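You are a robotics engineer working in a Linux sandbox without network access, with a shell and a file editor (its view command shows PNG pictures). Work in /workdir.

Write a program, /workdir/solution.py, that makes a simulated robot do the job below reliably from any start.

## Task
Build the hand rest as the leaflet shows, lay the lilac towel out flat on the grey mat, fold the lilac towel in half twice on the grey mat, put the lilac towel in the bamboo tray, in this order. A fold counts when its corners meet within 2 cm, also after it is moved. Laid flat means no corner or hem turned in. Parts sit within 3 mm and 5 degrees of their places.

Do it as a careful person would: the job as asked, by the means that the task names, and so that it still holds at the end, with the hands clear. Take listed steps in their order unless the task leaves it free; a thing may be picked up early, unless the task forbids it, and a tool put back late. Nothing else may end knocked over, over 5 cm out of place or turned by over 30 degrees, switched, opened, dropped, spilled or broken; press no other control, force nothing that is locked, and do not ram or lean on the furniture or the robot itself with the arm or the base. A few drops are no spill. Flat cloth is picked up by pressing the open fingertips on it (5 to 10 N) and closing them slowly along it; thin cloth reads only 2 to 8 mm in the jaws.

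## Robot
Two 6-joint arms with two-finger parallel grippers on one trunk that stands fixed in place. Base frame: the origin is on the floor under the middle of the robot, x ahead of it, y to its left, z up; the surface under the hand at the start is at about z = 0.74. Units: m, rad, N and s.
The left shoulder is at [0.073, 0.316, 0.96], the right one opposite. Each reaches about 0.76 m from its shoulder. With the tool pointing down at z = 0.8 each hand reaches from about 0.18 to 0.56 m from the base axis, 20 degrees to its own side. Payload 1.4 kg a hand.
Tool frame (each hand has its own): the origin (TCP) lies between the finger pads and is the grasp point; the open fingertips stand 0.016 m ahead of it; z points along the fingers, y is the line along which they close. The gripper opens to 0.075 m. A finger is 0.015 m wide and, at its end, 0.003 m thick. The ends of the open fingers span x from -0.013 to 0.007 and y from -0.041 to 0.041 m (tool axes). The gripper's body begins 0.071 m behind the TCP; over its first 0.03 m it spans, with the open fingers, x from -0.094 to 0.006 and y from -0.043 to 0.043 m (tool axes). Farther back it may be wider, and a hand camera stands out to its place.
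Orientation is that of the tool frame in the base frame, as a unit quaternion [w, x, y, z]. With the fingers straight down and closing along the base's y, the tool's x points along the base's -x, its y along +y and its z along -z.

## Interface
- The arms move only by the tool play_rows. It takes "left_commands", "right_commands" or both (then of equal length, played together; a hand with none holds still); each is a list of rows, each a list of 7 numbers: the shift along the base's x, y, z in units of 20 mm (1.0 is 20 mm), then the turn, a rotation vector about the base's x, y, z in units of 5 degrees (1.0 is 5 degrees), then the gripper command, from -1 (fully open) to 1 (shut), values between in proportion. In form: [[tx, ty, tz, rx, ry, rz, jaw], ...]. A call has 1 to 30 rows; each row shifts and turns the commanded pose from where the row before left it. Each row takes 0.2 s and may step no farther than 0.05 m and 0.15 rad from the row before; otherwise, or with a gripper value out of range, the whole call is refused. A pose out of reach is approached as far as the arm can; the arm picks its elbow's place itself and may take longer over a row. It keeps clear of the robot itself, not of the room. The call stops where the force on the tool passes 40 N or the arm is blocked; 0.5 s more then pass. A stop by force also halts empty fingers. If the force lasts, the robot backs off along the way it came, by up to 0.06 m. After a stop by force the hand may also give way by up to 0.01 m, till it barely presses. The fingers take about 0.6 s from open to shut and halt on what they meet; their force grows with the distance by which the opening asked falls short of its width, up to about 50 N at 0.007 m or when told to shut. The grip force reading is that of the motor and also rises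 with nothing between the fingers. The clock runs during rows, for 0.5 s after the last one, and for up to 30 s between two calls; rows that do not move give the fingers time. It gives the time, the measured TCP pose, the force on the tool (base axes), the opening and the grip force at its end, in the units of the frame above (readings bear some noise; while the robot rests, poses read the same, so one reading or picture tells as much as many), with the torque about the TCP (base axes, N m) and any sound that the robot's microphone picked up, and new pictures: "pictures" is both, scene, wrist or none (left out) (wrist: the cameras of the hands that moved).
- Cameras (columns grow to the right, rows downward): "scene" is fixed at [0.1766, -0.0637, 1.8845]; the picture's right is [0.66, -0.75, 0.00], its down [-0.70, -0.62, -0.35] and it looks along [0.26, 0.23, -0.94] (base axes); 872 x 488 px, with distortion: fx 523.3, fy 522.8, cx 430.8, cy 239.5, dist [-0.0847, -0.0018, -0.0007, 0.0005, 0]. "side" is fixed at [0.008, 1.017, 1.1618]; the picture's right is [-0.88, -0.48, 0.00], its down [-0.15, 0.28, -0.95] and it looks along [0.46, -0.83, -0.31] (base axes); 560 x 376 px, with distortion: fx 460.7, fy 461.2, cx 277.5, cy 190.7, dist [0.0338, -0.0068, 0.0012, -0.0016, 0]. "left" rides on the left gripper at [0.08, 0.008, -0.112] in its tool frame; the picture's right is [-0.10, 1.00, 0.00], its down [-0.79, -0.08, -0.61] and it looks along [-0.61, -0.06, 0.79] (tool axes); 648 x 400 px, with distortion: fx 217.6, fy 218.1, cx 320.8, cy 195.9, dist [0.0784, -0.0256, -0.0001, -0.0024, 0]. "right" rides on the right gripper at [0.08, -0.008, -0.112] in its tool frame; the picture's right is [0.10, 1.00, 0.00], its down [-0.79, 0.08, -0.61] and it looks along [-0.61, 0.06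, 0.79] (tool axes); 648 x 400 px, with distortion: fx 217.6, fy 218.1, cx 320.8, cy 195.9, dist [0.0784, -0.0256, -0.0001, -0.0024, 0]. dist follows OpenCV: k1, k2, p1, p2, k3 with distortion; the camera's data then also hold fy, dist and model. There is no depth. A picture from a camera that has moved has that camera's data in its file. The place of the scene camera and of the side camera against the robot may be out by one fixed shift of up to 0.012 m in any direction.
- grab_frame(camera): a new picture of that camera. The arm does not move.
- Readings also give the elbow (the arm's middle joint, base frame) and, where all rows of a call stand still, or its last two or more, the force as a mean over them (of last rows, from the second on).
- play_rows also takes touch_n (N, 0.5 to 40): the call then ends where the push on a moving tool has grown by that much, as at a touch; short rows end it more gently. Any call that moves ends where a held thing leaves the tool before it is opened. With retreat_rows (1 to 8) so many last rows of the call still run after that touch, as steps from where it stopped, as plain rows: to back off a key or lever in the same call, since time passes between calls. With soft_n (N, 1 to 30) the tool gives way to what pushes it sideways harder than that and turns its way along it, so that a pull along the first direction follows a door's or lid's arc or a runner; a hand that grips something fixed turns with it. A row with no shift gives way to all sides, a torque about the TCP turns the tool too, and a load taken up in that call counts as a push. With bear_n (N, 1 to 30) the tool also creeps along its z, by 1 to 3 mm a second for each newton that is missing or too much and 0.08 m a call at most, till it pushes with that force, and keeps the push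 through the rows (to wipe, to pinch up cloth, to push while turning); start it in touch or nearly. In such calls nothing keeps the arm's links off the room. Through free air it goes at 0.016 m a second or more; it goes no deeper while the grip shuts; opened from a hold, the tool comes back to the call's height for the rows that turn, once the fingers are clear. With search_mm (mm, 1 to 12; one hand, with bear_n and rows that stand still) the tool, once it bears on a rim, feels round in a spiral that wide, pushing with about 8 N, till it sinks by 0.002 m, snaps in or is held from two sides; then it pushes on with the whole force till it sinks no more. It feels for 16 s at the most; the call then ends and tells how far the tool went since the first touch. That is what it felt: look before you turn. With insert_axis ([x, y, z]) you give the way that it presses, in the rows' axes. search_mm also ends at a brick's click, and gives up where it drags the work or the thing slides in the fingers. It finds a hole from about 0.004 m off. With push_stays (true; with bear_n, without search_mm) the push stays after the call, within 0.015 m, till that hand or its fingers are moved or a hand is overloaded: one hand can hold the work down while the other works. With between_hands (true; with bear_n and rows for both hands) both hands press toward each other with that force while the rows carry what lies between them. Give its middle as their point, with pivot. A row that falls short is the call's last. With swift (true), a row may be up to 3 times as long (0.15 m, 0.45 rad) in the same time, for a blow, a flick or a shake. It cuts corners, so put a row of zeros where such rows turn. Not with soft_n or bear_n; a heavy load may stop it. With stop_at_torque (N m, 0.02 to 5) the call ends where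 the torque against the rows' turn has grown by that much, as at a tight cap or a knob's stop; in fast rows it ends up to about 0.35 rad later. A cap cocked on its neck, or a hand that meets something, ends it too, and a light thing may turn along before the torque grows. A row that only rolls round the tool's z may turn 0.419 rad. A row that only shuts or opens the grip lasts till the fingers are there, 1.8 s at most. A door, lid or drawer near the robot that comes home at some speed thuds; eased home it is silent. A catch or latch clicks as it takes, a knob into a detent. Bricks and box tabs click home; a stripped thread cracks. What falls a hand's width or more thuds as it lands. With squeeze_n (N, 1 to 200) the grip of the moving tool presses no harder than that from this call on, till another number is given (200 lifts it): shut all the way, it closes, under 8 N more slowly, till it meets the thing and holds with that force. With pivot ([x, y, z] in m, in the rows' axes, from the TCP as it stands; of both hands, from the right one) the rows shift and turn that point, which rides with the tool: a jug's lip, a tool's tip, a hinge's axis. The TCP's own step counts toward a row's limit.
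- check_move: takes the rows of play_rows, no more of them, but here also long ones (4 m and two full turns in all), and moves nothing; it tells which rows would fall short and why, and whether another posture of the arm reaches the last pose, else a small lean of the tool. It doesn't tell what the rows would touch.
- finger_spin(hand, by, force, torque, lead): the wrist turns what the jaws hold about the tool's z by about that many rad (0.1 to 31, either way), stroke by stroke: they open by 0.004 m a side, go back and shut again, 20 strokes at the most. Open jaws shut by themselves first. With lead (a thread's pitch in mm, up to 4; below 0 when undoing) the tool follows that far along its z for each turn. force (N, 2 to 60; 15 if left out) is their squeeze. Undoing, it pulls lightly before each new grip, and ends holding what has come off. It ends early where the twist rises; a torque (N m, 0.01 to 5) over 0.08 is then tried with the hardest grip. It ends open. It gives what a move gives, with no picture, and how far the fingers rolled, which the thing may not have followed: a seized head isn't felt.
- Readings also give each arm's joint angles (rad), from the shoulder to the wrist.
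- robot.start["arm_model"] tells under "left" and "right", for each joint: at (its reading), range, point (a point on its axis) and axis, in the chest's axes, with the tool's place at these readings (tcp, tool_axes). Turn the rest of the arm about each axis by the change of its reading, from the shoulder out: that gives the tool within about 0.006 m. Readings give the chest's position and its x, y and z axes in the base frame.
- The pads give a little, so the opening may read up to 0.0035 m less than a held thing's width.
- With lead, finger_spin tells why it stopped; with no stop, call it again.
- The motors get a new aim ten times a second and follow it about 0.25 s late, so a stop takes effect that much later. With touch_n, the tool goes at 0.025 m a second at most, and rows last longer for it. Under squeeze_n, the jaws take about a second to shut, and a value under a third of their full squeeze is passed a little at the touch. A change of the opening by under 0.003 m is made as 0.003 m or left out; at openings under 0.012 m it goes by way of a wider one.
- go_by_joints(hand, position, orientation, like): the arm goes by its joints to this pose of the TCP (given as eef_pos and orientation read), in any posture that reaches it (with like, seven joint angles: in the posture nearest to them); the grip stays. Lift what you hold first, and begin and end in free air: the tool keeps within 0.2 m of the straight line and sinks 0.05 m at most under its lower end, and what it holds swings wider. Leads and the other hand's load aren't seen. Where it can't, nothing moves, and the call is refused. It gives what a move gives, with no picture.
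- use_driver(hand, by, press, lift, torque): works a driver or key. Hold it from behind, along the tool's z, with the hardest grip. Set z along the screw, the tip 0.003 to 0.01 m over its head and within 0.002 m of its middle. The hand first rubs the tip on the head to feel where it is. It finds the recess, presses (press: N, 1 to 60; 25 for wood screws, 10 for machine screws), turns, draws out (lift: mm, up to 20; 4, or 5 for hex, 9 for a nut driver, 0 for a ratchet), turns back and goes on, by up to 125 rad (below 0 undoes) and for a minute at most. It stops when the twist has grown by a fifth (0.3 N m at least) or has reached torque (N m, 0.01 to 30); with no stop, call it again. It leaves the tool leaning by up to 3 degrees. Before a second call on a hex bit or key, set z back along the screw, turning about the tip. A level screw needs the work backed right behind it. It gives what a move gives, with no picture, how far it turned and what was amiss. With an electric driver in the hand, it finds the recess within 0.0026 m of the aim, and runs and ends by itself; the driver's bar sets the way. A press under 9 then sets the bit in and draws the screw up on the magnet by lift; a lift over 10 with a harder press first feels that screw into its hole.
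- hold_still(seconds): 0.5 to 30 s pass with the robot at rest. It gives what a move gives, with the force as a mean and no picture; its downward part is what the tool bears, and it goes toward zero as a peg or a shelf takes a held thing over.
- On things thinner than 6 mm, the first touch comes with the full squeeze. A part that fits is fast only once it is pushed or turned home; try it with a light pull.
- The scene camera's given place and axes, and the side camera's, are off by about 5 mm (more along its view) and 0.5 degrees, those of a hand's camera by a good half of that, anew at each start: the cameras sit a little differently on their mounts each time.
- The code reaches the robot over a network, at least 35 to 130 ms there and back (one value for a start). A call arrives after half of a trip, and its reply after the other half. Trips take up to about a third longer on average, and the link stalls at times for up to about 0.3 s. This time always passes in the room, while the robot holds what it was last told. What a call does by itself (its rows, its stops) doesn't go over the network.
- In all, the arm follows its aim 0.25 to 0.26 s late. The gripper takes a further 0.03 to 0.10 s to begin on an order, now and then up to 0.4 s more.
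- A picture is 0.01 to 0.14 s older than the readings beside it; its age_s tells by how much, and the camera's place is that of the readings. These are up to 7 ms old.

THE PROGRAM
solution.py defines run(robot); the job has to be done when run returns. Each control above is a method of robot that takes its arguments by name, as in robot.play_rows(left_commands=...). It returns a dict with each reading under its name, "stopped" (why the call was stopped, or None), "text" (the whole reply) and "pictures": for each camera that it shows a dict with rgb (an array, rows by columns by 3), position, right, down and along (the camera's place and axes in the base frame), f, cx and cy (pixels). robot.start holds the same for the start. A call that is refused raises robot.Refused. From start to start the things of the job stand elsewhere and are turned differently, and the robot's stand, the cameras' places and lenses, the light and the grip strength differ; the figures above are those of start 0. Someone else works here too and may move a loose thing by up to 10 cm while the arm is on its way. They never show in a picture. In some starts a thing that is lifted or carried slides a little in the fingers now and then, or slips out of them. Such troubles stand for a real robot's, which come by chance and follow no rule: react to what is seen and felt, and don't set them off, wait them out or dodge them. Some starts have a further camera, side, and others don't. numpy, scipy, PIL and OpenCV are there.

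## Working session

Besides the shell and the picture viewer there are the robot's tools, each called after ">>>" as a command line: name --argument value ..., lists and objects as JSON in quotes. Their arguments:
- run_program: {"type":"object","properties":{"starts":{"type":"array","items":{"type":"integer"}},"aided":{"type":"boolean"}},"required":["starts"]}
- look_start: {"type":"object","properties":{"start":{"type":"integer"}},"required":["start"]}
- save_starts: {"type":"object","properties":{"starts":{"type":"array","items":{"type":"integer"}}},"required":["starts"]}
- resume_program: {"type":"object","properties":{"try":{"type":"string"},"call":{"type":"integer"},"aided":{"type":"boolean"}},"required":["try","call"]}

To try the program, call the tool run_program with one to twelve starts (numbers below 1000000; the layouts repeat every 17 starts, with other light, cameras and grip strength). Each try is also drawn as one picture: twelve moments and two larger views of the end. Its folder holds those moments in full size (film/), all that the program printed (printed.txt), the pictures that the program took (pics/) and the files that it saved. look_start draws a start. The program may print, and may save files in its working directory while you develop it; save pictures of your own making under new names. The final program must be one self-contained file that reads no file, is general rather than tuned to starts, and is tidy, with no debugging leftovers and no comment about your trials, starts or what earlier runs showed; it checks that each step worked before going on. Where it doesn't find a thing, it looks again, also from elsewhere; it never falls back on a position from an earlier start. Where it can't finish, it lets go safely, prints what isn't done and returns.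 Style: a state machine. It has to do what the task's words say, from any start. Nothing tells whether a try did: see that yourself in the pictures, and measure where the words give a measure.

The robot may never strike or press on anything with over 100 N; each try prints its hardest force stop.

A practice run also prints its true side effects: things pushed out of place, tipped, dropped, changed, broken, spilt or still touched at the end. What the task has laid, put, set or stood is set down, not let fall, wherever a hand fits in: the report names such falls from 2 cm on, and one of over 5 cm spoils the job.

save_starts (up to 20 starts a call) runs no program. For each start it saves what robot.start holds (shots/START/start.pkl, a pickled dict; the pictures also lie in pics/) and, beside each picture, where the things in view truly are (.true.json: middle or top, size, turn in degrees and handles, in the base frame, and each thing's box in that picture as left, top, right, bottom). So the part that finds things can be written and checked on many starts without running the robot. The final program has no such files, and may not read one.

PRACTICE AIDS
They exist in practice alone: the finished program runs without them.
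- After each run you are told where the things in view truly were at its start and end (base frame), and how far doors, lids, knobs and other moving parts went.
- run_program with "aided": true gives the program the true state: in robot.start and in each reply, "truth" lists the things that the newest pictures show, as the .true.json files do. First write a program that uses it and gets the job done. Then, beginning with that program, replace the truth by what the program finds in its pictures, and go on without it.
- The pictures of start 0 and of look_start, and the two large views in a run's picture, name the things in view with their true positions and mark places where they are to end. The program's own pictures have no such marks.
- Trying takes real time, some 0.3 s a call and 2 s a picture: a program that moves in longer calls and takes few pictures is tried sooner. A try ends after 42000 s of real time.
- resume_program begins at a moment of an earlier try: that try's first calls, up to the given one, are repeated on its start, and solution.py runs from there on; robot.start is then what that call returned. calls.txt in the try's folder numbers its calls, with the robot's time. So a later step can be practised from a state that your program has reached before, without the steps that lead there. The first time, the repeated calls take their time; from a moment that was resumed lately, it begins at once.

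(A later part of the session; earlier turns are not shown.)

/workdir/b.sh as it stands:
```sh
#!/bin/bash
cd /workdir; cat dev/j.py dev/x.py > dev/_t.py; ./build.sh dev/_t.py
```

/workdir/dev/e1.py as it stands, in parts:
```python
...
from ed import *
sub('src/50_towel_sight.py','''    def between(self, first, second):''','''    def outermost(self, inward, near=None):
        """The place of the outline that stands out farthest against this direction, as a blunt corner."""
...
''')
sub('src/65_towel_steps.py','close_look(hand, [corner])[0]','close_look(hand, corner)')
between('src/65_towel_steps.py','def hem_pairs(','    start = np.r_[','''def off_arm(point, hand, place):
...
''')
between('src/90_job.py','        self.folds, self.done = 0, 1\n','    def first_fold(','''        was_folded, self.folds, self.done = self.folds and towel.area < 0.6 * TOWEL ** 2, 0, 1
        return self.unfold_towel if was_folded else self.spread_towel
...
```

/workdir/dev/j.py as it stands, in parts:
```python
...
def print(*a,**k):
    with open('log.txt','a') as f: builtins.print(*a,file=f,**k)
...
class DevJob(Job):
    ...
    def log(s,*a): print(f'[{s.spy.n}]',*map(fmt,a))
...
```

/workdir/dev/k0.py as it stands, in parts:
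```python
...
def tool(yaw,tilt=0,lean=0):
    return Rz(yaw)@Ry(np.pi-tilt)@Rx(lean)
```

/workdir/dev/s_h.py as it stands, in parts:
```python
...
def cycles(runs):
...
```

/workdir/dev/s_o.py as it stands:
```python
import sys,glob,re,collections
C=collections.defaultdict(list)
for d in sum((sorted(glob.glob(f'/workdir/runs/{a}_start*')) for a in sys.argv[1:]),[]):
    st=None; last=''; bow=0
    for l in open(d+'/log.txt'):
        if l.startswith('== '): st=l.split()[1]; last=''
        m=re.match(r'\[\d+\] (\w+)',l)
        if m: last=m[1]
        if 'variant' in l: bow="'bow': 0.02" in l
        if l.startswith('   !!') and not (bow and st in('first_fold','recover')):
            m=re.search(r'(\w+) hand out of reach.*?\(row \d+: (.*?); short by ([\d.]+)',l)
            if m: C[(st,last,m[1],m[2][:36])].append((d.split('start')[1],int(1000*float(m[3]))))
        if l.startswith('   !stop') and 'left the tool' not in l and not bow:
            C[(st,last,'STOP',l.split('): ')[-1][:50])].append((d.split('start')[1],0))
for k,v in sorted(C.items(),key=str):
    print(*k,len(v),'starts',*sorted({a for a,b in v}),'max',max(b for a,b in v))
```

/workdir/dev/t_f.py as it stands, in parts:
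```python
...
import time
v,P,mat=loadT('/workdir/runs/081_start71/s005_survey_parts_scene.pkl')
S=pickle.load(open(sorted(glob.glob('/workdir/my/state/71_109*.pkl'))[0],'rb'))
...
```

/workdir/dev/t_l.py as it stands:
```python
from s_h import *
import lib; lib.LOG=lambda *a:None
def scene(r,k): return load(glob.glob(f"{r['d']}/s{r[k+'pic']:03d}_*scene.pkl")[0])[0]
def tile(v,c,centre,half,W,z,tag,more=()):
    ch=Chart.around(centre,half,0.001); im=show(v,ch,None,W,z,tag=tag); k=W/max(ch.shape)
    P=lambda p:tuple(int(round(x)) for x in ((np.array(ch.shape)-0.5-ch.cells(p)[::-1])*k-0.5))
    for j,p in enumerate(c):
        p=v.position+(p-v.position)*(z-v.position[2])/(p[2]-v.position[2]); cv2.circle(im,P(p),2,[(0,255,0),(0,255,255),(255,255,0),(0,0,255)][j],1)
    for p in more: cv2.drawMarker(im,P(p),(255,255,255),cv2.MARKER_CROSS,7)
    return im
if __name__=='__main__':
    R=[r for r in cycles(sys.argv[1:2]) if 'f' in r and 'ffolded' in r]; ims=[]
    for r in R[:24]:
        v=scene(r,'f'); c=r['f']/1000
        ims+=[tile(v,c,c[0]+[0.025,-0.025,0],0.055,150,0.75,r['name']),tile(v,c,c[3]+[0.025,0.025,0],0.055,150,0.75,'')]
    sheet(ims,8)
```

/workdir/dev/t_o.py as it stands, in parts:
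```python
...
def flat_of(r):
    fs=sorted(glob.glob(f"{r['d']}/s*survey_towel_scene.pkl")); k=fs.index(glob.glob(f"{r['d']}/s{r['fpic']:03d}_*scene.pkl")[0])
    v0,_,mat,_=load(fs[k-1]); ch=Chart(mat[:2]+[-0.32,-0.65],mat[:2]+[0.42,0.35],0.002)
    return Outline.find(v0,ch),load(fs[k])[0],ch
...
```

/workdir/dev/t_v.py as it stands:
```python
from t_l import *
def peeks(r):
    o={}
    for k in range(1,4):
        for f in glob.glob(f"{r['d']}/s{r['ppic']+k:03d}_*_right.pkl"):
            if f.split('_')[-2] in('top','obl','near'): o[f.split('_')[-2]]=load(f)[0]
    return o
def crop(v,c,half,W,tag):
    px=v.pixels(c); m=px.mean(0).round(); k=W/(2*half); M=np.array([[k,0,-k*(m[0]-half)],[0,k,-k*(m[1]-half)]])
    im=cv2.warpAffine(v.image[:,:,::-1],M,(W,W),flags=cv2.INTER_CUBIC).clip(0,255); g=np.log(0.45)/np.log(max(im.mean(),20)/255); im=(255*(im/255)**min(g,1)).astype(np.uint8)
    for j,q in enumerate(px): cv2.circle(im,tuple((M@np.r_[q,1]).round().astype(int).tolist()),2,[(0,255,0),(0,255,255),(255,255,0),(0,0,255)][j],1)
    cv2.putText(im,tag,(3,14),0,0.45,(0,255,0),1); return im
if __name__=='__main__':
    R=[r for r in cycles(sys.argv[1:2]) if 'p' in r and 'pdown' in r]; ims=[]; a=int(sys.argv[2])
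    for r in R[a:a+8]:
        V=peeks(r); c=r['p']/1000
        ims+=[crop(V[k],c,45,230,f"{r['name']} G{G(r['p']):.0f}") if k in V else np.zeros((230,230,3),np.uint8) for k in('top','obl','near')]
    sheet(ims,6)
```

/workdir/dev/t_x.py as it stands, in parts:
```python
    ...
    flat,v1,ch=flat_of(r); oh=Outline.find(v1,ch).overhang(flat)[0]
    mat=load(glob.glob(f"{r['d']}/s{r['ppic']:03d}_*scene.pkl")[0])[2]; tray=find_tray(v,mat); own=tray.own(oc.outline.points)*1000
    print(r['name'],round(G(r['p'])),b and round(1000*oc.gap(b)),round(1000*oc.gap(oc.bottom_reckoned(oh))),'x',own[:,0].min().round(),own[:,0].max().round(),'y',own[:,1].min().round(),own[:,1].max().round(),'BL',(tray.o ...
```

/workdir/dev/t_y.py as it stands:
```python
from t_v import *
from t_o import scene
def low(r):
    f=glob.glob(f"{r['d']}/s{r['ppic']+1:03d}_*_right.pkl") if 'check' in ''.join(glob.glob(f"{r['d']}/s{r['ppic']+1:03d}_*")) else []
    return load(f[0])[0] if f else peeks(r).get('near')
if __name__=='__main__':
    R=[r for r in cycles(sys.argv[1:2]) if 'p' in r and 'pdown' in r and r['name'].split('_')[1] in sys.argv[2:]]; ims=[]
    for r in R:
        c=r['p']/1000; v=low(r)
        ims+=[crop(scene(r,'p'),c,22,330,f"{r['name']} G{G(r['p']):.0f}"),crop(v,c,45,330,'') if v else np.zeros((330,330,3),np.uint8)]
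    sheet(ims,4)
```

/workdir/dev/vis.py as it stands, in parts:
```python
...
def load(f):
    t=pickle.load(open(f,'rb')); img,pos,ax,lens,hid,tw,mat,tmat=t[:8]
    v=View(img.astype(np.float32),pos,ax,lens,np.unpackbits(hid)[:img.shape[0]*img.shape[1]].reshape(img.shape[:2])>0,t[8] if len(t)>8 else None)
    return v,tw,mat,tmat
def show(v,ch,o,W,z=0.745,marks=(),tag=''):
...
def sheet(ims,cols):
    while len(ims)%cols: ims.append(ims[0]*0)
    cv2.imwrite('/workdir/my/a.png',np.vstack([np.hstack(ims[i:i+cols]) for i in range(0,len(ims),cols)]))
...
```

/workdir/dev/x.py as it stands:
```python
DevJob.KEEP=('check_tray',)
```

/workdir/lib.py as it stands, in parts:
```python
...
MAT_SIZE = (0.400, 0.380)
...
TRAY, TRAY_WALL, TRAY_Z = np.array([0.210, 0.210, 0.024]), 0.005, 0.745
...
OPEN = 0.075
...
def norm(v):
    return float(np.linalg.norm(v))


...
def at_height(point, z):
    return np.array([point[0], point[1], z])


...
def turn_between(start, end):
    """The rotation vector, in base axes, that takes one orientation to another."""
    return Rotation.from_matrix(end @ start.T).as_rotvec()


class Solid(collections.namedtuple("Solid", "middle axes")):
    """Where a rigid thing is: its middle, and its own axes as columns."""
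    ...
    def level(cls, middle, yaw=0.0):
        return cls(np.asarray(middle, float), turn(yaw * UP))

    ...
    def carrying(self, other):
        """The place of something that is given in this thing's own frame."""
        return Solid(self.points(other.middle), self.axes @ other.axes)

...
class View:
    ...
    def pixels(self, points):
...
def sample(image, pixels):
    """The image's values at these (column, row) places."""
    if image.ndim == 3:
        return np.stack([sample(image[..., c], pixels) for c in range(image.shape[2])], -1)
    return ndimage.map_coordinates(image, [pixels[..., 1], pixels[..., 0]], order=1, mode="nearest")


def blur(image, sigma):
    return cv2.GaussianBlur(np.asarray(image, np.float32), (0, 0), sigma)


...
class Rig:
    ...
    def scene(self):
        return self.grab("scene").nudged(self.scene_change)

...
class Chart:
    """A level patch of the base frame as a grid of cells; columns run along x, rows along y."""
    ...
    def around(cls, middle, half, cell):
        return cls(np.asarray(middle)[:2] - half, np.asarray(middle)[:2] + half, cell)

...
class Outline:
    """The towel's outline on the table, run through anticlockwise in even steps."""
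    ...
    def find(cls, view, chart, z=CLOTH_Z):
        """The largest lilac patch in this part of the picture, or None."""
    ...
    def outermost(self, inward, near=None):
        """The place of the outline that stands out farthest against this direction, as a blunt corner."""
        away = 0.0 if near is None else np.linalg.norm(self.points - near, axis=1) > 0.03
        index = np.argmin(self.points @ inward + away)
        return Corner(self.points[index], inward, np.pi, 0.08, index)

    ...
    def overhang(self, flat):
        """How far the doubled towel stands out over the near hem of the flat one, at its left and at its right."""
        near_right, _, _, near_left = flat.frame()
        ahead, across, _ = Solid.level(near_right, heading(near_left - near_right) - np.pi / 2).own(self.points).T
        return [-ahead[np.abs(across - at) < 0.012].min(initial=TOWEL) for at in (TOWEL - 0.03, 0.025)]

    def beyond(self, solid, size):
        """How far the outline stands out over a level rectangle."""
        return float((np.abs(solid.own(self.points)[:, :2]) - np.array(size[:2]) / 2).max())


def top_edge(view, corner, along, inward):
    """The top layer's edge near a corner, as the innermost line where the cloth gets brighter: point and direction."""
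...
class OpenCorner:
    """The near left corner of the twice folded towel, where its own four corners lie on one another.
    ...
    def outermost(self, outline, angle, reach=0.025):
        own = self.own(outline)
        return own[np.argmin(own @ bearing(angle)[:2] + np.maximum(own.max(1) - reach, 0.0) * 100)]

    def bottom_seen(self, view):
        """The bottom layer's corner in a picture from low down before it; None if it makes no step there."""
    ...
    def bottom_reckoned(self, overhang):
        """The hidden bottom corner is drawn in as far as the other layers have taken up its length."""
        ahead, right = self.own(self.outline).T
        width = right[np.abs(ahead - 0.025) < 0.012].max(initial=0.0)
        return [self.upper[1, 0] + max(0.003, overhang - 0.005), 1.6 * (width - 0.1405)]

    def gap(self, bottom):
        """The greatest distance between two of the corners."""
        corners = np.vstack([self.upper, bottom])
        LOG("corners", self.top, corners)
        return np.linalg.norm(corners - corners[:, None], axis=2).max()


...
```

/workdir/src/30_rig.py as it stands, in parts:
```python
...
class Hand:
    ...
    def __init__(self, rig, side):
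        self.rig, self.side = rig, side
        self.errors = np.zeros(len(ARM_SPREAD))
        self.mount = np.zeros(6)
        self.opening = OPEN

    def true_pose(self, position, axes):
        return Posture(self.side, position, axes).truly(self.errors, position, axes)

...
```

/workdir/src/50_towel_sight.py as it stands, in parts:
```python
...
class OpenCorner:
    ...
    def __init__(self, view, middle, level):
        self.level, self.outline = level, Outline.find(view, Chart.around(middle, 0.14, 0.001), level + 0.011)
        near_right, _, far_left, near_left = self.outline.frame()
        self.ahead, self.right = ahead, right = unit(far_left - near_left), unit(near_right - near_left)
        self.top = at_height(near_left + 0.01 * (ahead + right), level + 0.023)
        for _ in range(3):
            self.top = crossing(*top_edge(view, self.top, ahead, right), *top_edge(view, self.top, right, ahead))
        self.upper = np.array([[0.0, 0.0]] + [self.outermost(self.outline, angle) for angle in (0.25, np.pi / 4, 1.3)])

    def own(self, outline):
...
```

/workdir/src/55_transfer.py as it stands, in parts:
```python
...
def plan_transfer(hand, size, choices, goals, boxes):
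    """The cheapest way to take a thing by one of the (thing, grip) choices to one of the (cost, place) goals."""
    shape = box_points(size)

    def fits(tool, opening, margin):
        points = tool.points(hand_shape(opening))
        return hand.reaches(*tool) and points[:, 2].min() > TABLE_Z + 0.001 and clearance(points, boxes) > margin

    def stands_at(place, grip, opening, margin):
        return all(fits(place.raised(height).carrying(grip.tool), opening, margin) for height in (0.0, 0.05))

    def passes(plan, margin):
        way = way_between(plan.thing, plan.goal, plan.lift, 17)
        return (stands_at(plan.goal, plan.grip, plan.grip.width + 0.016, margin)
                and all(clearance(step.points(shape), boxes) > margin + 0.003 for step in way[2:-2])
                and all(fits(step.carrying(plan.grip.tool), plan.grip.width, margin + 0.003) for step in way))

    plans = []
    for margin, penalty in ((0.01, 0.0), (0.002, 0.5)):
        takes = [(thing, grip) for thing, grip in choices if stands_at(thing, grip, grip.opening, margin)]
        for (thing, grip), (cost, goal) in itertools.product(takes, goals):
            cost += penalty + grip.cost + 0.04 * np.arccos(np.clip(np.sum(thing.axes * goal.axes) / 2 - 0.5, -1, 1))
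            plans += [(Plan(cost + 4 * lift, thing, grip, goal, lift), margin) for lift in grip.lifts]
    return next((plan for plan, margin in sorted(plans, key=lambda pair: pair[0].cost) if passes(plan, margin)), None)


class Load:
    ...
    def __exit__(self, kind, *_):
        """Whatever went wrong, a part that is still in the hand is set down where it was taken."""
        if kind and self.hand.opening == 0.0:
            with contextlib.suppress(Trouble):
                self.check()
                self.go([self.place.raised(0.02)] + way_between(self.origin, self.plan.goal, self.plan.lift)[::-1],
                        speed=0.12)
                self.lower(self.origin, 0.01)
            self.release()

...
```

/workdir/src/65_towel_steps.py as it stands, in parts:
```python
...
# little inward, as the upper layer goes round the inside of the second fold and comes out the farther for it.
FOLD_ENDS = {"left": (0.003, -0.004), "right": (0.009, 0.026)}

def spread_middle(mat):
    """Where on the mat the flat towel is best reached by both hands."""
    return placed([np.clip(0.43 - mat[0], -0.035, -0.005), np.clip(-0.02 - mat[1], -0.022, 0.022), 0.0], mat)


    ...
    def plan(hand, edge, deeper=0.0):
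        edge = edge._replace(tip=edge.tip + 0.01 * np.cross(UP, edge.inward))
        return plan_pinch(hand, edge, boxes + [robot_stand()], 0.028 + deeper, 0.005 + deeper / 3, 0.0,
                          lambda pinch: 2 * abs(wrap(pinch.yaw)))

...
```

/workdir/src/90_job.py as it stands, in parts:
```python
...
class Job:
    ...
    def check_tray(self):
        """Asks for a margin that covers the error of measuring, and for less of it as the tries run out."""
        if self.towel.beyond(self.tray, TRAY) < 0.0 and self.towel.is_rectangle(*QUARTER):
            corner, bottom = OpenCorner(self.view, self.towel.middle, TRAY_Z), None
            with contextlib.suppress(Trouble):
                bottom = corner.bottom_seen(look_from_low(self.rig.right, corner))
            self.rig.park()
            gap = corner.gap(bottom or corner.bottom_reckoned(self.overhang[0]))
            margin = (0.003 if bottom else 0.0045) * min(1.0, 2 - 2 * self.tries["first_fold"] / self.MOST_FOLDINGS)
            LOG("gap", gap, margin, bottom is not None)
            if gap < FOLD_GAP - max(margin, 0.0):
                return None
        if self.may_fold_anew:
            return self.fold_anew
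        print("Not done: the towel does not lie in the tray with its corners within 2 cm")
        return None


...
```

View /workdir/my/a.png

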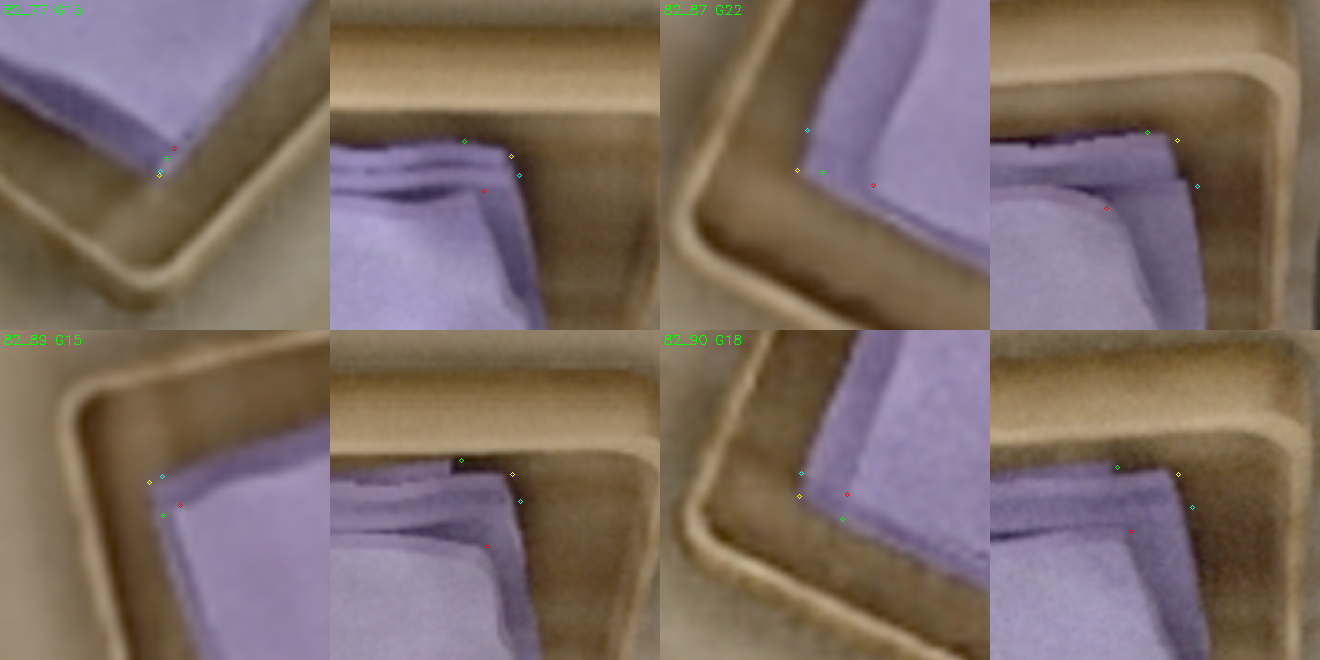

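```bash
cd /workdir && cat > dev/t_z.py <<'E'
from t_y import *
from t_o import flat_of
R=[r for r in cycles(sys.argv[1:]) if 'p' in r and 'pdown' in r]; E=[]
for r in R:
    c=r['p']/1000; v=low(r)
    if v is None: continue
    oc=OpenCorner(scene(r,'p'),c.mean(0)+[0.07,-0.07,0],TRAY_Z); b=oc.bottom_seen(v); ax=np.array([oc.ahead,oc.right]); t=1000*(c-c[3])@ax.T
    flat,v1,ch=flat_of(r); oh=Outline.find(v1,ch).overhang(flat)[0]
    chart=Chart.around(oc.top+0.012*(oc.ahead+oc.right),0.05,0.0005); lf=oc.outermost(Outline.find(v,chart,0.757),1.3,0.04)
    p,d=top_edge(v,at_height(oc.top,0.766),oc.ahead,oc.right); e=(p-oc.top)@oc.right
    g=oc.gap(b or oc.bottom_reckoned(oh))
    E.append([G(r['p']),1000*g,t[:,1].min(),1000*oc.upper[-1,1],1000*(lf[1]-e),b is not None])
    print(r['name'],np.round(E[-1]),t[:3].ravel().round(),(1000*oc.upper[1:]).ravel().round(),(1000*np.array(b or oc.bottom_reckoned(oh))).round())
E=np.array(E); np.save('/workdir/my/E.npy',E)
for k in (3,4): d=E[:,k]-E[:,2]; print(np.median(d),d.std(),1.48*np.median(abs(d-np.median(d))))
E
python3 dev/t_z.py 081 082 | cut -c1-150
```

```text
81_59 [ 14.  12.  -7.  -6. -20.   1.] [ 3.  7.  4. -4.  2. -7.] [ 3. -2.  5. -5.  7. -6.] [1. 5.]
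81_59 [ 18.  18.  -5.  -3. -28.   1.] [ 5. 11. 12. -5. -2. -0.] [ 2.  2.  3.  1. 14. -3.] [ 4. 12.]
81_59 [ 16.  16.  -5.  -3. -26.   1.] [ 0. 11.  1. -3. -1. -5.] [ 1.  1.  3. -3.  4. -3.] [-2. 11.]
81_60 [ 11.   9.  -8.  -6. -30.   0.] [ 7. -1.  8. -8.  1. -7.] [ 0.  2.  2. -4.  6. -6.] [ 7. -4.]
81_61 [ 18.  14. -14. -10. -12.   0.] [  6. -11.  10. -14.   7. -13.] [  4.  -3.   7.  -8.  10. -10.] [  7. -10.]
81_61 [ 17.  14. -14. -10. -27.   1.] [  8.  -8.  10. -14.   3. -13.] [  2.  -4.   5.  -9.   9. -10.] [ 6. -5.]
81_64 [ 16.  18. -15. -13. -18.   1.] [  6.  -4.   7. -13.   6. -15.] [  6.  -6.   9. -12.  13. -13.] [ 2. -3.]
81_64 [ 14.  15.  -8.  -8. -10.   1.] [ 7.  3. 12. -7.  3. -8.] [ 4. -3.  6. -7. 10. -8.] [2. 4.]
81_66 [ 24.  28. -22. -20. -22.   1.] [  5.  -5.   7.  -5.   8. -22.] [  2.   4.  10. -17.  17. -20.] [ 5. -7.]
81_67 [ 24.  21.  -6. -10. -16.   0.] [ -2.  15. -12.   3. -13.  -6.] [  1.  -3.   2.  -7.   7. -10.] [18.  7.]
81_67 [ 22.  20. -17. -14. -17.   1.] [ -1.   5.   4.  -9.  -3. -17.] [ -1. -10.   1. -13.   3. -14.] [1. 6.]
81_67 [ 19.  19. -14. -12. -15.   0.] [  4.   5.   9.  -4.   0. -14.] [ -0.  -6.   1. -10.   5. -12.] [6. 7.]
81_68 [ 22.  22. -14. -14. -17.   0.] [  4.   7.   7.   3.  -2. -14.] [  0. -10.   1. -12.   4. -14.] [3. 8.]
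81_69 [ 31.  30. -11.  -8. -10.   1.] [ -8.   8.  14. -11.  11.  -8.] [-4. 13. -3. 11. 18. -8.] [-4. 11.]
81_69 [ 23.  23. -21. -20. -21.   1.] [  4.  -8.   8. -21.   1. -13.] [ -0.  -8.   2. -13.  11. -20.] [ 5. -8.]
81_69 [ 23.  22.  -9.  -9. -10.   1.] [-3. 11.  4. -9. -2. -2.] [ 0.  5.  6. -8.  8. -9.] [-1. 12.]
81_70 [ 14.  15. -14. -13. -28.   1.] [  6.  -1.   8. -10.   1. -14.] [  2. -10.   3. -11.   6. -13.] [9. 1.]
81_70 [ 21.  23. -10. -10. -21.   1.] [ 11.   0.  18. -10.  14.  -6.] [  6.   4.   7.   1.  21. -10.] [13.  1.]
81_70 [ 11.  16. -10.  -9.  -9.   1.] [  5.   1.   4.  -7.   2. -10.] [ 6.  1. 10. -8. 13. -9.] [ 9. -1.]
81_72 [ 13.  13.  -9.  -7. -10.   1.] [ 2.  4.  4. -9. -2. -6.] [-1.  1.  2. -4.  6. -7.] [-0.  4.]
81_73 [ 16.  14. -15. -13. -17.   1.] [ -0.  -8.  -1. -13.   4. -15.] [  0.  -6.   3. -11.   6. -13.] [-2. -8.]
82_71 [ 22.  20. -14. -13. -36.   0.] [ 11.   7.  13.  -2.   2. -14.] [  1.  -9.   2. -10.   7. -13.] [5. 7.]
82_71 [ 13.  12. -13.  -9. -15.   1.] [ -1.  -1.  -3. -13.   2. -13.] [ 0. -4.  3. -9.  4. -9.] [2. 2.]
82_77 [ 15.  11.  -8.  -7. -29.   1.] [ 5.  7.  0. -6. -0. -8.] [-1.  3.  2. -5.  5. -7.] [ 4. -2.]
82_78 [ 18.  21. -10.  -7. -10.   0.] [  4.   8.  -4.  -5.   0. -10.] [-7. -1. -5. -5. -0. -7.] [ 5. 13.]
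82_78 [ 17.  18. -17. -13. -28.   1.] [  4.  -8.   4. -14.   5. -17.] [  4.  -3.   7. -10.  12. -13.] [ 2. -7.]
82_78 [12. 13. -7. -7. -9.  1.] [-6.  5. -5. -7. -3. -3.] [-6. -2. -4. -5. -1. -7.] [-7.  5.]
82_83 [ 23.  25. -23. -22. -23.   1.] [ -1.  -6.  -1. -10.   3. -23.] [  1.  -6.   7. -19.  12. -22.] [-3. -7.]
82_83 [ 16.  16. -16. -14. -33.   1.] [  4.  -2.   4. -10.   1. -16.] [  2.  -9.   4. -12.   8. -14.] [ 0. -3.]
82_84 [ 17.  16. -14. -11. -14.   1.] [  0.   3.   3. -10.  -1. -14.] [  4.  -7.   6. -10.   8. -11.] [0. 4.]
82_85 [ 13.   9.  -8.  -8. -12.   0.] [ 2.  5.  3. -8.  4. -6.] [-2. -1.  0. -6.  4. -8.] [ 5. -1.]
82_86 [ 16.  16. -16. -14. -35.   1.] [ -1.  -0.  -3. -10.   1. -16.] [ -2.  -8.   0. -12.   3. -14.] [-4.  1.]
82_86 [ 19.  20. -18. -18. -21.   1.] [  3.  -3.   5. -18.   2. -12.] [  3.  -9.   6. -16.  10. -18.] [-3. -2.]
82_86 [ 15.  15. -15. -15. -17.   1.] [ -6.  -5.  -4. -15.  -1. -15.] [ -3.  -9.  -2. -12.   3. -15.] [-7. -6.]
82_87 [ 22.  15. -20. -14. -17.   1.] [  2.  -9.  -2. -17.   7. -20.] [  0.  -9.   2. -13.   6. -14.] [ 3. -9.]
82_89 [ 15.  12.  -8.  -6. -10.   1.] [-3.  7. -6. -7. -1. -8.] [-3. -2. -2. -3.  3. -6.] [-2.  6.]
82_90 [ 18.  10. -14.  -9. -25.   0.] [ -1.   4.  -2. -11.   3. -14.] [-2. -5. -0. -9.  2. -9.] [3. 1.]
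82_91 [ 20.  20. -20. -18. -20.   1.] [  7. -14.   4. -20.   3. -16.] [  2. -12.   5. -17.   8. -18.] [  5. -14.]
82_91 [ 17.  23. -17. -19. -29.   1.] [ -3. -11.  -2. -17.   1. -14.] [  4. -12.   7. -17.  12. -19.] [  4. -14.]
82_91 [ 20.  20. -17. -13. -16.   1.] [  5.   0.   9. -17.   9.  -2.] [  4.   3.  12. -12.  15. -13.] [5. 2.]
82_91 [ 15.  15. -13. -13. -14.   1.] [  2.   2.   0. -13.   4. -12.] [  0.  -6.   3. -11.   7. -13.] [-0.  0.]
1.5650418927197345 1.775630424456889 1.7097601652815364
-2.3738017131503844 7.837188506755044 3.7295134178754945
```

```bash
cd /workdir && cat > dev/t_z.py <<'E'
from t_y import *
from t_o import flat_of
def te(view,corner,along,inward,runs,depths):
    slopes=np.linspace(-0.4,0.4,27)
    points = corner + runs[:, None] * along + (depths[:, None, None] + slopes[:, None] * runs)[..., None] * inward
    blue = np.log(blur(view.image[..., 2], 0.5) + 5)
    inside, outside = (sample(blue, view.pixels(points + side * inward)) for side in (0.0015, -0.0015))
    scores = np.clip(inside - outside, -0.08, 0.16).mean(2); best = scores.max(1)
    peaks = np.flatnonzero((best == ndimage.maximum_filter1d(best, 5)) & (best > 0.06))
    peak = peaks[-1] if len(peaks) else best.argmax()
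    return depths[peak],best[peak]
R=[r for r in cycles(sys.argv[1:]) if 'p' in r and 'pdown' in r]; E=[]
for r in R:
    c=r['p']/1000; v=low(r)
    if v is None: continue
    oc=OpenCorner(scene(r,'p'),c.mean(0)+[0.07,-0.07,0],TRAY_Z); b=oc.bottom_seen(v); ax=np.array([oc.ahead,oc.right]); t=1000*(c-c[3])@ax.T
    chart=Chart.around(oc.top+0.012*(oc.ahead+oc.right),0.05,0.0005); lf=oc.outermost(Outline.find(v,chart,0.757),1.3,0.04)
    e0=lf[1]-oc.upper[-1,1]; o=[]
    for a,L in((0.002,0.02),(0.004,0.03),(0.004,0.056)):
        e,s=te(v,at_height(oc.top,0.767),oc.ahead,oc.right,np.arange(a,L,0.002),e0+np.arange(-0.004,0.01,0.001)); o+=[1000*(lf[1]-e)]
    E.append([G(r['p']),t[:,1].min(),1000*oc.upper[-1,1],*o,1000*c[3,2]])
E=np.array(E); print(E[E[:,0]>17.5].round())
for k in (2,3,4,5): d=E[:,k]-E[:,1]; print(np.median(d),d.std(),1.48*np.median(abs(d-np.median(d))), ((E[:,k]+E[:,2])/2-E[:,1]).std())
E
python3 dev/t_z.py 081 082 | cut -c1-150
```

```text
[[ 18.  -5.  -3.  -5.  -6.  -5. 762.]
 [ 18. -14. -10. -12. -13. -13. 762.]
 [ 24. -22. -20. -21. -22. -21. 766.]
 [ 24.  -6. -10. -19. -17. -15. 770.]
 [ 22. -17. -14. -18. -18. -18. 764.]
 [ 19. -14. -12. -17. -18. -15. 770.]
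 [ 22. -14. -14. -17. -17. -17. 762.]
 [ 31. -11.  -8. -11. -11. -11. 763.]
 [ 23. -21. -20. -21. -22. -22. 766.]
 [ 23.  -9.  -9. -10. -15. -10. 769.]
 [ 21. -10. -10. -11. -11. -11. 762.]
 [ 22. -14. -13. -17. -17. -17. 763.]
 [ 18. -10.  -7. -10. -10.  -9. 768.]
 [ 23. -23. -22. -23. -23. -23. 766.]
 [ 19. -18. -18. -21. -22. -21. 770.]
 [ 22. -20. -14. -18. -17. -16. 771.]
 [ 18. -14.  -9. -12. -14. -13. 766.]
 [ 20. -20. -18. -20. -21. -20. 768.]
 [ 20. -17. -13. -16. -16. -16. 765.]]
1.5650418927197345 1.775630424456889 1.7097601652815364 1.775630424456889
-0.9173099503615401 3.09336109801597 2.0972563769042423 2.234288491883506
-1.2615099964414735 2.6938106702714393 1.6988801810746519 2.0758472504847263
-0.8241422170520316 2.52438385510337 1.67081332957322 2.001721385983812
```

```bash
cd /workdir && python3 - <<'E'
s=open('dev/t_z.py').read()
i=s.index("    E.append(")
s=s[:i]+'''    flat,v1,ch=flat_of(r); oh=Outline.find(v1,ch).overhang(flat)[0]
    E.append(dict(name=r['name'],G=G(r['p']),t=t,up=1000*oc.upper,b=None if b is None else 1000*np.array(b),br=1000*np.array(oc.bottom_reckoned(oh)),low=o))
pickle.dump(E,open('/workdir/my/E.pkl','wb'))
'''
open('dev/t_z.py','w').write(s)
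E
python3 dev/t_z.py 081 082; cat > dev/t_zz.py <<'E'
import pickle,numpy as np
E=pickle.load(open('/workdir/my/E.pkl','rb')); T=np.array([e['G'] for e in E])
def est(e,bias,lw,mx=False):
    up=e['up'].copy(); sh=-bias
    low=e['low'][1]+1.2
    d=low-(up[-1,1]+sh); sh+=lw*(min(d,0) if mx else d)
    up[1:,1]+=sh; b=e['b']+[0,sh] if e['b'] is not None else e['br']
    P=np.vstack([up,b]); return np.linalg.norm(P[:,None]-P,axis=2).max()+(1.5 if e['b'] is None else 0)
for bias,lw,mx in((0,0,0),(1.5,0,0),(1.5,0.5,0),(1.5,1,1),(1.5,0.5,1)):
    g=np.array([est(e,bias,lw,mx) for e in E]); d=g-T
    print(bias,lw,mx,'mean %.1f sd %.1f'%(d.mean(),d.std()),'lowest est of bad',np.sort(g[T>20]).round(1)[:4],[(th,int((g<th).sum()),round(T[g<th].max(),1)) for th in(15,16,17,18,19)])
print(len(T),(T<=20).sum())
E
python3 dev/t_zz.py
```

```text
0 0 0 mean -0.2 sd 2.6 lowest est of bad [15.5 20.  20.  20.3] [(15, 14, np.float64(18.4)), (16, 19, np.float64(22.5)), (17, 22, np.float64(22.5)), (18, 24, np.float64(22.5)), (19, 25, np.float64(22.5))]
1.5 0 0 mean 0.5 sd 2.7 lowest est of bad [16.9 20.  21.3 21.4] [(15, 11, np.float64(18.4)), (16, 14, np.float64(18.4)), (17, 20, np.float64(22.5)), (18, 23, np.float64(22.5)), (19, 24, np.float64(22.5))]
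1.5 0.5 0 mean 0.8 sd 2.8 lowest est of bad [17.  20.  21.5 21.5] [(15, 10, np.float64(18.4)), (16, 14, np.float64(18.4)), (17, 21, np.float64(18.4)), (18, 23, np.float64(22.5)), (19, 24, np.float64(22.5))]
1.5 1 1 mean 1.3 sd 3.2 lowest est of bad [17.1 20.  21.6 21.6] [(15, 9, np.float64(15.2)), (16, 12, np.float64(18.4)), (17, 18, np.float64(18.4)), (18, 23, np.float64(22.5)), (19, 24, np.float64(22.5))]
1.5 0.5 1 mean 0.9 sd 2.9 lowest est of bad [17.  20.  21.5 21.5] [(15, 10, np.float64(18.4)), (16, 13, np.float64(18.4)), (17, 19, np.float64(18.4)), (18, 23, np.float64(22.5)), (19, 24, np.float64(22.5))]
41 28
```

```bash
cd /workdir && grep -n "rectangle\|^== [a-z_]*\(fold\|away\|tray\)\|^[a-z]" runs/082_start78/log.txt | cut -c1-110 | sed -n 8,42p; grep -n "rectangle" runs/082_start84/log.txt | sed -n 5,12p; python3 dev/s_o.py 082 | cut -c1-200 | head -40
```

```text
223:[330] rectangle (276 296 294 261) 0.0218 -0.054
244:[354] rectangle (299 296 288 290) 0.00615 0.0161
247:== first_fold call 354 t=576.2 real=1381
262:[377] rectangle (146 299 143 304) 0.00776 0.0353
265:== check_first_fold call 377 t=611.3 real=1478
267:== second_fold call 377 t=611.3 real=1478
282:== unfold_towel call 395 t=644.2 real=1590
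334:[457] rectangle (296 296 301 297) 0.00481 -0.00529
337:== first_fold call 457 t=773.5 real=2034
352:[480] rectangle (149 301 145 312) 0.00449 0.0385
355:== check_first_fold call 480 t=813.4 real=2144
357:== second_fold call 480 t=813.4 real=2144
373:== unfold_towel call 498 t=846.4 real=2232
424:spread towel: a hand with the towel was stopped on its way
428:[566] rectangle (299 305 271 270) 0.0154 0.0209
449:[590] rectangle (300 296 297 294) 0.00555 0.000906
452:== first_fold call 590 t=1013.4 real=2866
467:[613] rectangle (141 303 154 313) 0.00524 0.0188
470:== check_first_fold call 613 t=1055.1 real=2968
472:== second_fold call 613 t=1055.1 real=2968
486:[631] rectangle (155 148 152 160) 0.00741 0.0759
489:== check_second_fold call 631 t=1092.9 real=3057
492:== put_away call 631 t=1092.9 real=3057
507:== check_tray call 649 t=1129.1 real=3181
508:[649] rectangle (151 153 155 156) 0.00778 0.0637
511:== fold_anew call 652 t=1137.5 real=3188
512:== unfold_towel call 652 t=1137.5 real=3188
546:[695] rectangle (308 292 268 279) 0.0172 0.0241
556:spread towel: a hand did not get down to the towel
560:[702] rectangle (308 292 268 278) 0.0163 0.021
581:[726] rectangle (297 295 294 291) 0.00676 0.00458
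584:== first_fold call 726 t=1276.5 real=3572
599:[749] rectangle (148 301 144 304) 0.00713 0.0127
602:== check_first_fold call 749 t=1311.3 real=3652
604:== second_fold call 749 t=1311.3 real=3652
232:[363] rectangle (148 153 147 160) 0.00533 0.0217
289:[425] rectangle (296 296 300 289) 0.00778 0.000428
307:[449] rectangle (143 295 150 317) 0.00594 0.0199
326:[467] rectangle (145 150 153 162) 0.00513 0.00562
349:[485] rectangle (142 150 148 156) 0.00434 -0.00307
pull_towel dragged right the arm is stretched 19 starts 71 77 78 83 84 85 86 87 89 90 91 max 18
pull_towel look right the arm would meet the robot's body 3 starts 85 89 90 max 10
second_fold folded right the arm can't take that pose from th 8 starts 78 86 90 91 max 19
second_fold folded right joint 4 at its end (1 is at the shou 4 starts 77 78 89 max 20
spread_towel hang STOP the arm was blocked (arm near the other arm); the  2 starts 78 max 0
spread_towel hang left the arm would meet the other arm 1 starts 78 max 4
spread_towel hang right the arm would meet the other arm 9 starts 77 78 max 10
spread_towel laid right the arm would meet the robot's body 2 starts 85 max 4
spread_towel look left the arm would meet the robot's body 2 starts 78 85 max 25
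spread_towel pinched left the arm can't take that pose from th 1 starts 84 max 19
spread_towel pinched right joint 4 at its end (1 is at the shou 1 starts 77 max 10
stand_post post left the arm would meet the robot's body 36 starts 92 max 26
survey_towel  left the arm would meet the robot's body 1 starts 85 max 19
unfold_towel dragged right the arm can't take that pose from th 2 starts 78 max 10
unfold_towel dragged right the arm is stretched 18 starts 71 78 83 84 85 86 91 max 15
```

```bash
cd /workdir && sed -n 276,283p runs/082_start78/log.txt | cut -c1-150; sed -n 368,373p runs/082_start78/log.txt | cut -c1-150; sed -n 410,426p runs/082_start78/log.txt | cut -c1-200;  cat > dev/t_1.py <<'E'
from vis import *
ims=[]
for f in sys.argv[1:]:
    f=glob.glob('/workdir/runs/'+f+'*scene.pkl')[0]; v,tw,mat,tm=load(f); ch=Chart(mat[:2]+[-0.32,-0.35],mat[:2]+[0.32,0.35],0.002); o=Outline.find(v,ch)
    print(o.beyond(Solid.level(mat[:3],mat[3]),MAT_SIZE)); ims.append(show(v,ch,o,450))
sheet(ims,len(ims))
E
a=$(sed -n 276,283p runs/082_start78/log.txt | grep -o "^   s[0-9]*" | tr -d ' s'); b=$(sed -n 368,373p runs/082_start78/log.txt | grep -o "^   s[0-9]*" | tr -d ' s'); python3 dev/t_1.py 082_start78/s0$a 082_start78/s0$b
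```

```text
[391] folded s76 r p=(323 110 766) w=4.2
     T open 0.24 (257 107 745) (265 123 752) (255 110 765) (263 112 775) gaps [17, 3, 7, 16, 11, 8]
== survey_towel call 393 t=637.5 real=1582
[395] tray 0.545 (584 -386) 0
   s77 area 0.26
     T open 0.27 (258 107 744) (265 123 747) (255 119 757) (260 121 766) gaps 
== unfold_towel call 395 t=644.2 real=1590
[398] touch (296 91 757)
   !! 496 ['right hand out of reach, approached as far as the arm can: row 4 (row 4: joint 4 at its end (1 is at the shoulder); short by 0.01 m and 0.
== survey_towel call 496 t=839.9 real=2226
[498] tray 0.54 (584 -386) 0
   s98 area 0.27
     T open 0.27 (267 117 744) (267 126 765) (258 131 756) (262 124 750) gaps 
== unfold_towel call 498 t=846.4 real=2232
[544] look left (313 180 745) (1 3 0) 0.855
[545] look right (530 -19 745) (3 -1 0) 0.888
[548] touch (309 169 743) (523 -20 747)
[549] bear (309 170 742) (523 -19 745)
   !stop 550 stopped in row 10 (right hand): the held thing left the tool; the commanded pose is now the measured one
[551] shut (323 160 744) (512 -16 747)
[554] pinched s110 l p=(322 161 757) w=2.3 r p=(510 -16 758) w=2.3
     T open 0.58 (322 -74 744) (320 166 770) (509 -17 758) (279 -179 748) gaps 
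[556] off (2 -3 2) (1 2 1)
[558] hang s112 l p=(624 97 1060) w=2.3 r p=(623 -162 1059) w=2.3
     T open 0.16 (618 107 802) (617 101 1071) (619 -159 1060) (588 -174 778) gaps 
   !stop 560 stopped in row 4 (left hand): the arm was blocked (arm near the other arm); the commanded pose is now the measured one
[562] trouble s114 l p=(304 93 760) w=2.3 r p=(300 -162 759) w=2.3
     T open 0.86 (534 123 750) (306 95 772) (300 -159 759) (576 -171 744) gaps 
spread towel: a hand with the towel was stopped on its way
== recover call 562 t=964.3 real=2754
== survey_towel call 565 t=974.9 real=2772
0.00812830288969768
0.008140337556905936
```

View /workdir/my/a.png

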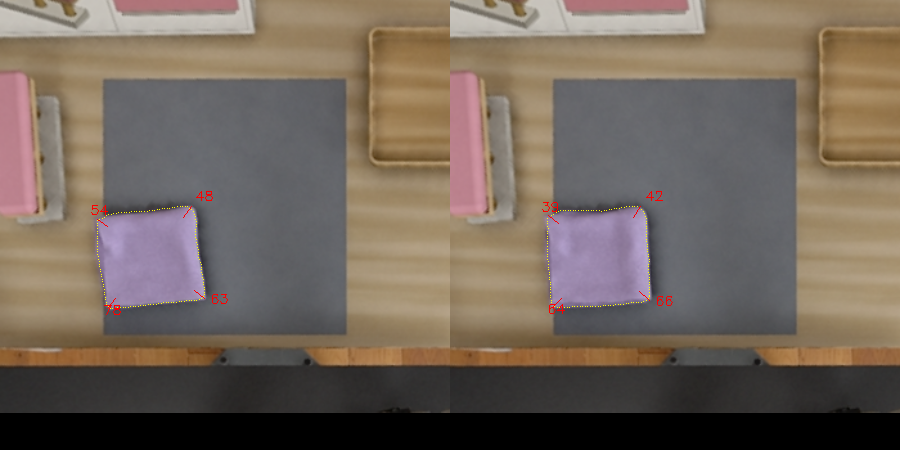

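```bash
cd /workdir && python3 - <<'E'
import sys; sys.path.insert(0,'dev'); from ed import *
sub('src/30_rig.py','''        self.opening = OPEN

    def true_pose''','''        self.opening = OPEN
        self.failed_grips = []

    def true_pose''')
sub('src/55_transfer.py','''    plans = []
    for margin, penalty in ((0.01, 0.0), (0.002, 0.5)):
        takes = [(thing, grip) for thing, grip in choices if stands_at(thing, grip, grip.opening, margin)]
''','''    def failures(tool):
        return sum(norm(tool.middle - other.middle) < 0.02 and norm(turn_between(tool.axes, other.axes)) < 0.17
                   for other in hand.failed_grips)

    plans = []
    choices = [(thing, grip._replace(cost=grip.cost + 0.25 * failures(thing.carrying(grip.tool))))
               for thing, grip in choices]
    for margin, penalty in ((0.01, 0.0), (0.002, 0.5)):
        takes = [(thing, grip) for thing, grip in choices if stands_at(thing, grip, grip.opening, margin)]
''','''        if kind and self.hand.opening == 0.0:''','''        if kind:
            self.hand.failed_grips.append(self.plan.thing.carrying(self.plan.grip.tool))
        if kind and self.hand.opening == 0.0:''')
sub('src/65_towel_steps.py','-0.022, 0.022)','-0.022, 0.008)','"left": (0.003, -0.004)','"left": (0.003, -0.007)')
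sub('src/50_towel_sight.py','''        self.upper = np.array([[0.0, 0.0]] + [self.outermost(self.outline, angle) for angle in (0.25, np.pi / 4, 1.3)])
''','''        rounded = [self.outermost(self.outline, angle) for angle in (0.25, np.pi / 4, 1.3)]
        self.upper = np.vstack([[0.0, 0.0], np.array(rounded) - [0.0, 0.0015]])
''')
sub('src/90_job.py','(0.003 if bottom else 0.0045)','(0.0033 if bottom else 0.005)')
open('dev/x.py','w').write('''DevJob.KEEP=('check_tray',)
DevJob.STOP=staticmethod(lambda n:n=='survey_towel')
''')
E
./b.sh; grep -n "hook\|survey_parts call\|^\[.*\] foot" runs/082_start71/log.txt | cut -c1-180 | head -8
```

```text
2543 solution.py
5:== survey_parts call 44 t=70.2 real=81
15:== survey_parts call 65 t=99.0 real=121
20:[69] foot <636.2 433.5 750.0 | 0.3 0.2 78.3> plan(from <636.4 432.8 749.0 | -0.0 -0.0 78.4> to <472.5 458.3 749.0 | 0.0 0.0 153.4> lift 0.004 cost 0.20 w 0.051)
28:== survey_parts call 78 t=126.4 real=152
33:[81] foot <557.5 436.4 750.3 | -0.1 0.0 110.4> plan(from <556.4 435.4 749.0 | -0.0 -0.0 110.7> to <472.5 458.3 749.0 | 0.0 0.0 155.7> lift 0.004 cost 0.07 w 0.051)
38:== survey_parts call 98 t=150.8 real=182
53:== survey_parts call 127 t=192.6 real=239
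68:== survey_parts call 153 t=227.8 real=280
```

>>> resume_program --try "082_start92" --call 174 --aided true

```text
start 92: the program ran to its end; ended at 643 s after 99 calls; force stops 0; side effects: none; picture: runs/083_start92/film.png
truly, at the start (base frame, m): hand rest foot middle [0.443, 0.247, 0.749], turned -165.0 degrees; wrist cushion middle [0.509, 0.427, 0.76], turned 13.0 degrees; gold post middle [0.282, 0.334, 0.772], turned 173.0 degrees; gold post middle [0.312, 0.422, 0.772], turned 31.0 degrees; gold post middle [0.301, 0.253, 0.772], turned -93.0 degrees; lilac towel middle [0.416, -0.357, 0.761], its own corners [[0.507, -0.294, 0.743], [0.453, -0.402, 0.743], [0.451, -0.466, 0.748], [0.314, -0.263, 0.75]], 32% lying open; grey mat top [0.462, 0.0, 0.741], turned -90.0 degrees; tray top [0.627, -0.33, 0.745], turned -90.0 degrees
truly, at the end (base frame, m): hand rest foot middle [0.462, 0.314, 0.749], turned 180.0 degrees; wrist cushion middle [0.509, 0.427, 0.76], turned 13.0 degrees; gold post middle [0.317, 0.315, 0.751], turned 96.0 degrees; gold post middle [0.461, 0.314, 0.78], turned 7.0 degrees; gold post middle [0.532, 0.314, 0.78], turned -113.0 degrees; lilac towel middle [0.416, -0.357, 0.761], its own corners [[0.507, -0.294, 0.743], [0.453, -0.402, 0.743], [0.451, -0.466, 0.748], [0.314, -0.263, 0.75]], 32% lying open; grey mat top [0.462, 0.0, 0.741], turned -90.0 degrees; tray top [0.627, -0.33, 0.745], turned -90.0 degrees
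```

```bash
cd /workdir; grep -v "^     T\|recover\|^   s\|survey" runs/083_start92/log.txt | cut -c1-190 | head -40; sed -n 20,27p runs/082_start71/log.txt | cut -c1-160
```

```text
resumed /workdir/my/state/92_263.5.pkl 263.5
== stand_post call 175 t=263.5 real=2
[177] post <311.1 310.5 751.1 | -4.8 89.9 4.8> plan(from <311.3 312.2 751.0 | -7.9 89.8 7.9> to <371.3 501.2 772.5 | -171.2 55.6 0.0> lift 0.012 cost 0.15 w 0.021)
   !! 178 ["left hand out of reach, approached as far as the arm can: row 1 (row 1: the arm would meet the robot's body; short by 0.016 m and 0.052 rad)"]
   !! 179 ["left hand out of reach, approached as far as the arm can: row 1 (row 1: the arm would meet the robot's body; short by 0.023 m and 0.035 rad)"]
   !! 180 ["left hand out of reach, approached as far as the arm can: row 1 (row 1: the arm would meet the robot's body; short by 0.025 m and 0.035 rad)"]
[180] trouble s1
stand post: the fingers met something over the post
== stand_post call 182 t=276.6 real=14
[184] post <311.4 312.0 751.0 | -5.1 89.9 5.1> plan(from <311.3 312.2 751.0 | -7.9 89.8 7.9> to <371.3 501.2 772.5 | -171.2 55.6 0.0> lift 0.012 cost 0.40 w 0.021)
   !! 185 ["left hand out of reach, approached as far as the arm can: row 1 (row 1: the arm would meet the robot's body; short by 0.015 m and 0.052 rad)"]
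   !! 186 ["left hand out of reach, approached as far as the arm can: row 1 (row 1: the arm would meet the robot's body; short by 0.025 m and 0.035 rad)"]
   !! 187 ["left hand out of reach, approached as far as the arm can: row 1 (row 1: the arm would meet the robot's body; short by 0.024 m and 0.035 rad)"]
[187] trouble s2
stand post: the fingers met something over the post
== stand_post call 189 t=293.5 real=32
[191] post <311.5 310.6 751.0 | -4.6 89.9 4.6> plan(from <311.3 312.2 751.0 | -7.9 89.8 7.9> to <371.3 501.2 772.5 | -171.2 55.6 0.0> lift 0.012 cost 0.65 w 0.021)
   !! 192 ["left hand out of reach, approached as far as the arm can: row 1 (row 1: the arm would meet the robot's body; short by 0.015 m and 0.052 rad)"]
   !! 193 ["left hand out of reach, approached as far as the arm can: row 1 (row 1: the arm would meet the robot's body; short by 0.025 m and 0.035 rad)"]
   !! 194 ["left hand out of reach, approached as far as the arm can: row 1 (row 1: the arm would meet the robot's body; short by 0.025 m and 0.035 rad)"]
[194] trouble s3
stand post: the fingers met something over the post
== stand_post call 196 t=315.7 real=58
[198] post <310.9 311.8 751.0 | -5.0 89.9 5.0> plan(from <311.3 312.2 751.0 | -7.9 89.8 7.9> to <371.3 501.2 772.5 | -171.2 55.6 0.0> lift 0.012 cost 0.90 w 0.021)
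   !! 199 ["left hand out of reach, approached as far as the arm can: row 1 (row 1: the arm would meet the robot's body; short by 0.015 m and 0.052 rad)"]
   !! 200 ["left hand out of reach, approached as far as the arm can: row 1 (row 1: the arm would meet the robot's body; short by 0.023 m and 0.035 rad)"]
   !! 201 ["left hand out of reach, approached as far as the arm can: row 1 (row 1: the arm would meet the robot's body; short by 0.024 m and 0.035 rad)"]
[201] trouble s4
stand post: the fingers met something over the post
== stand_post call 203 t=342.2 real=91
[205] post <310.4 310.5 751.0 | -4.4 89.9 4.4> plan(from <311.3 312.2 751.0 | -7.9 89.8 7.9> to <371.3 501.2 772.5 | -171.2 55.6 0.0> lift 0.012 cost 1.15 w 0.021)
   !! 206 ["left hand out of reach, approached as far as the arm can: row 1 (row 1: the arm would meet the robot's body; short by 0.014 m and 0.052 rad)"]
   !! 207 ["left hand out of reach, approached as far as the arm can: row 1 (row 1: the arm would meet the robot's body; short by 0.023 m and 0.035 rad)"]
   !! 208 ["left hand out of reach, approached as far as the arm can: row 1 (row 1: the arm would meet the robot's body; short by 0.024 m and 0.035 rad)"]
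[208] trouble s5
stand post: the fingers met something over the post
== stand_post call 210 t=371.3 real=129
[212] post <311.1 312.1 750.9 | -5.6 89.9 5.6> plan(from <311.3 312.2 751.0 | -7.9 89.8 7.9> to <371.3 501.2 772.5 | -171.2 55.6 0.0> lift 0.012 cost 1.40 w 0.021)
   !! 213 ["left hand out of reach, approached as far as the arm can: row 1 (row 1: the arm would meet the robot's body; short by 0.014 m and 0.052 rad)"]
   !! 214 ["left hand out of reach, approached as far as the arm can: row 1 (row 1: the arm would meet the robot's body; short by 0.024 m and 0.017 rad)"]
[69] foot <636.2 433.5 750.0 | 0.3 0.2 78.3> plan(from <636.4 432.8 749.0 | -0.0 -0.0 78.4> to <472.5 458.3 749.0 | 0.0 0.0 153.4> lift 0.004 cost 0.20 w 0.051)
[73] took s5 l p=(632 399 758) w=46.6
     T st foot(636 433 749)y78t0 cushion(484 242 761)y49t0 (379 393 772)t0 (337 410 772)t0 (383 560 772)t0
   !stop 75 stopped in row 11 (left hand): the held thing left the tool; the commanded pose is now the measured one
[77] trouble s5
     T st foot(556 435 749)y111t0 cushion(484 242 761)y49t0 (379 393 772)t0 (337 410 772)t0 (383 560 772)t0
place foot: the foot is not in the hand
== recover call 77 t=122.4 real=149
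```

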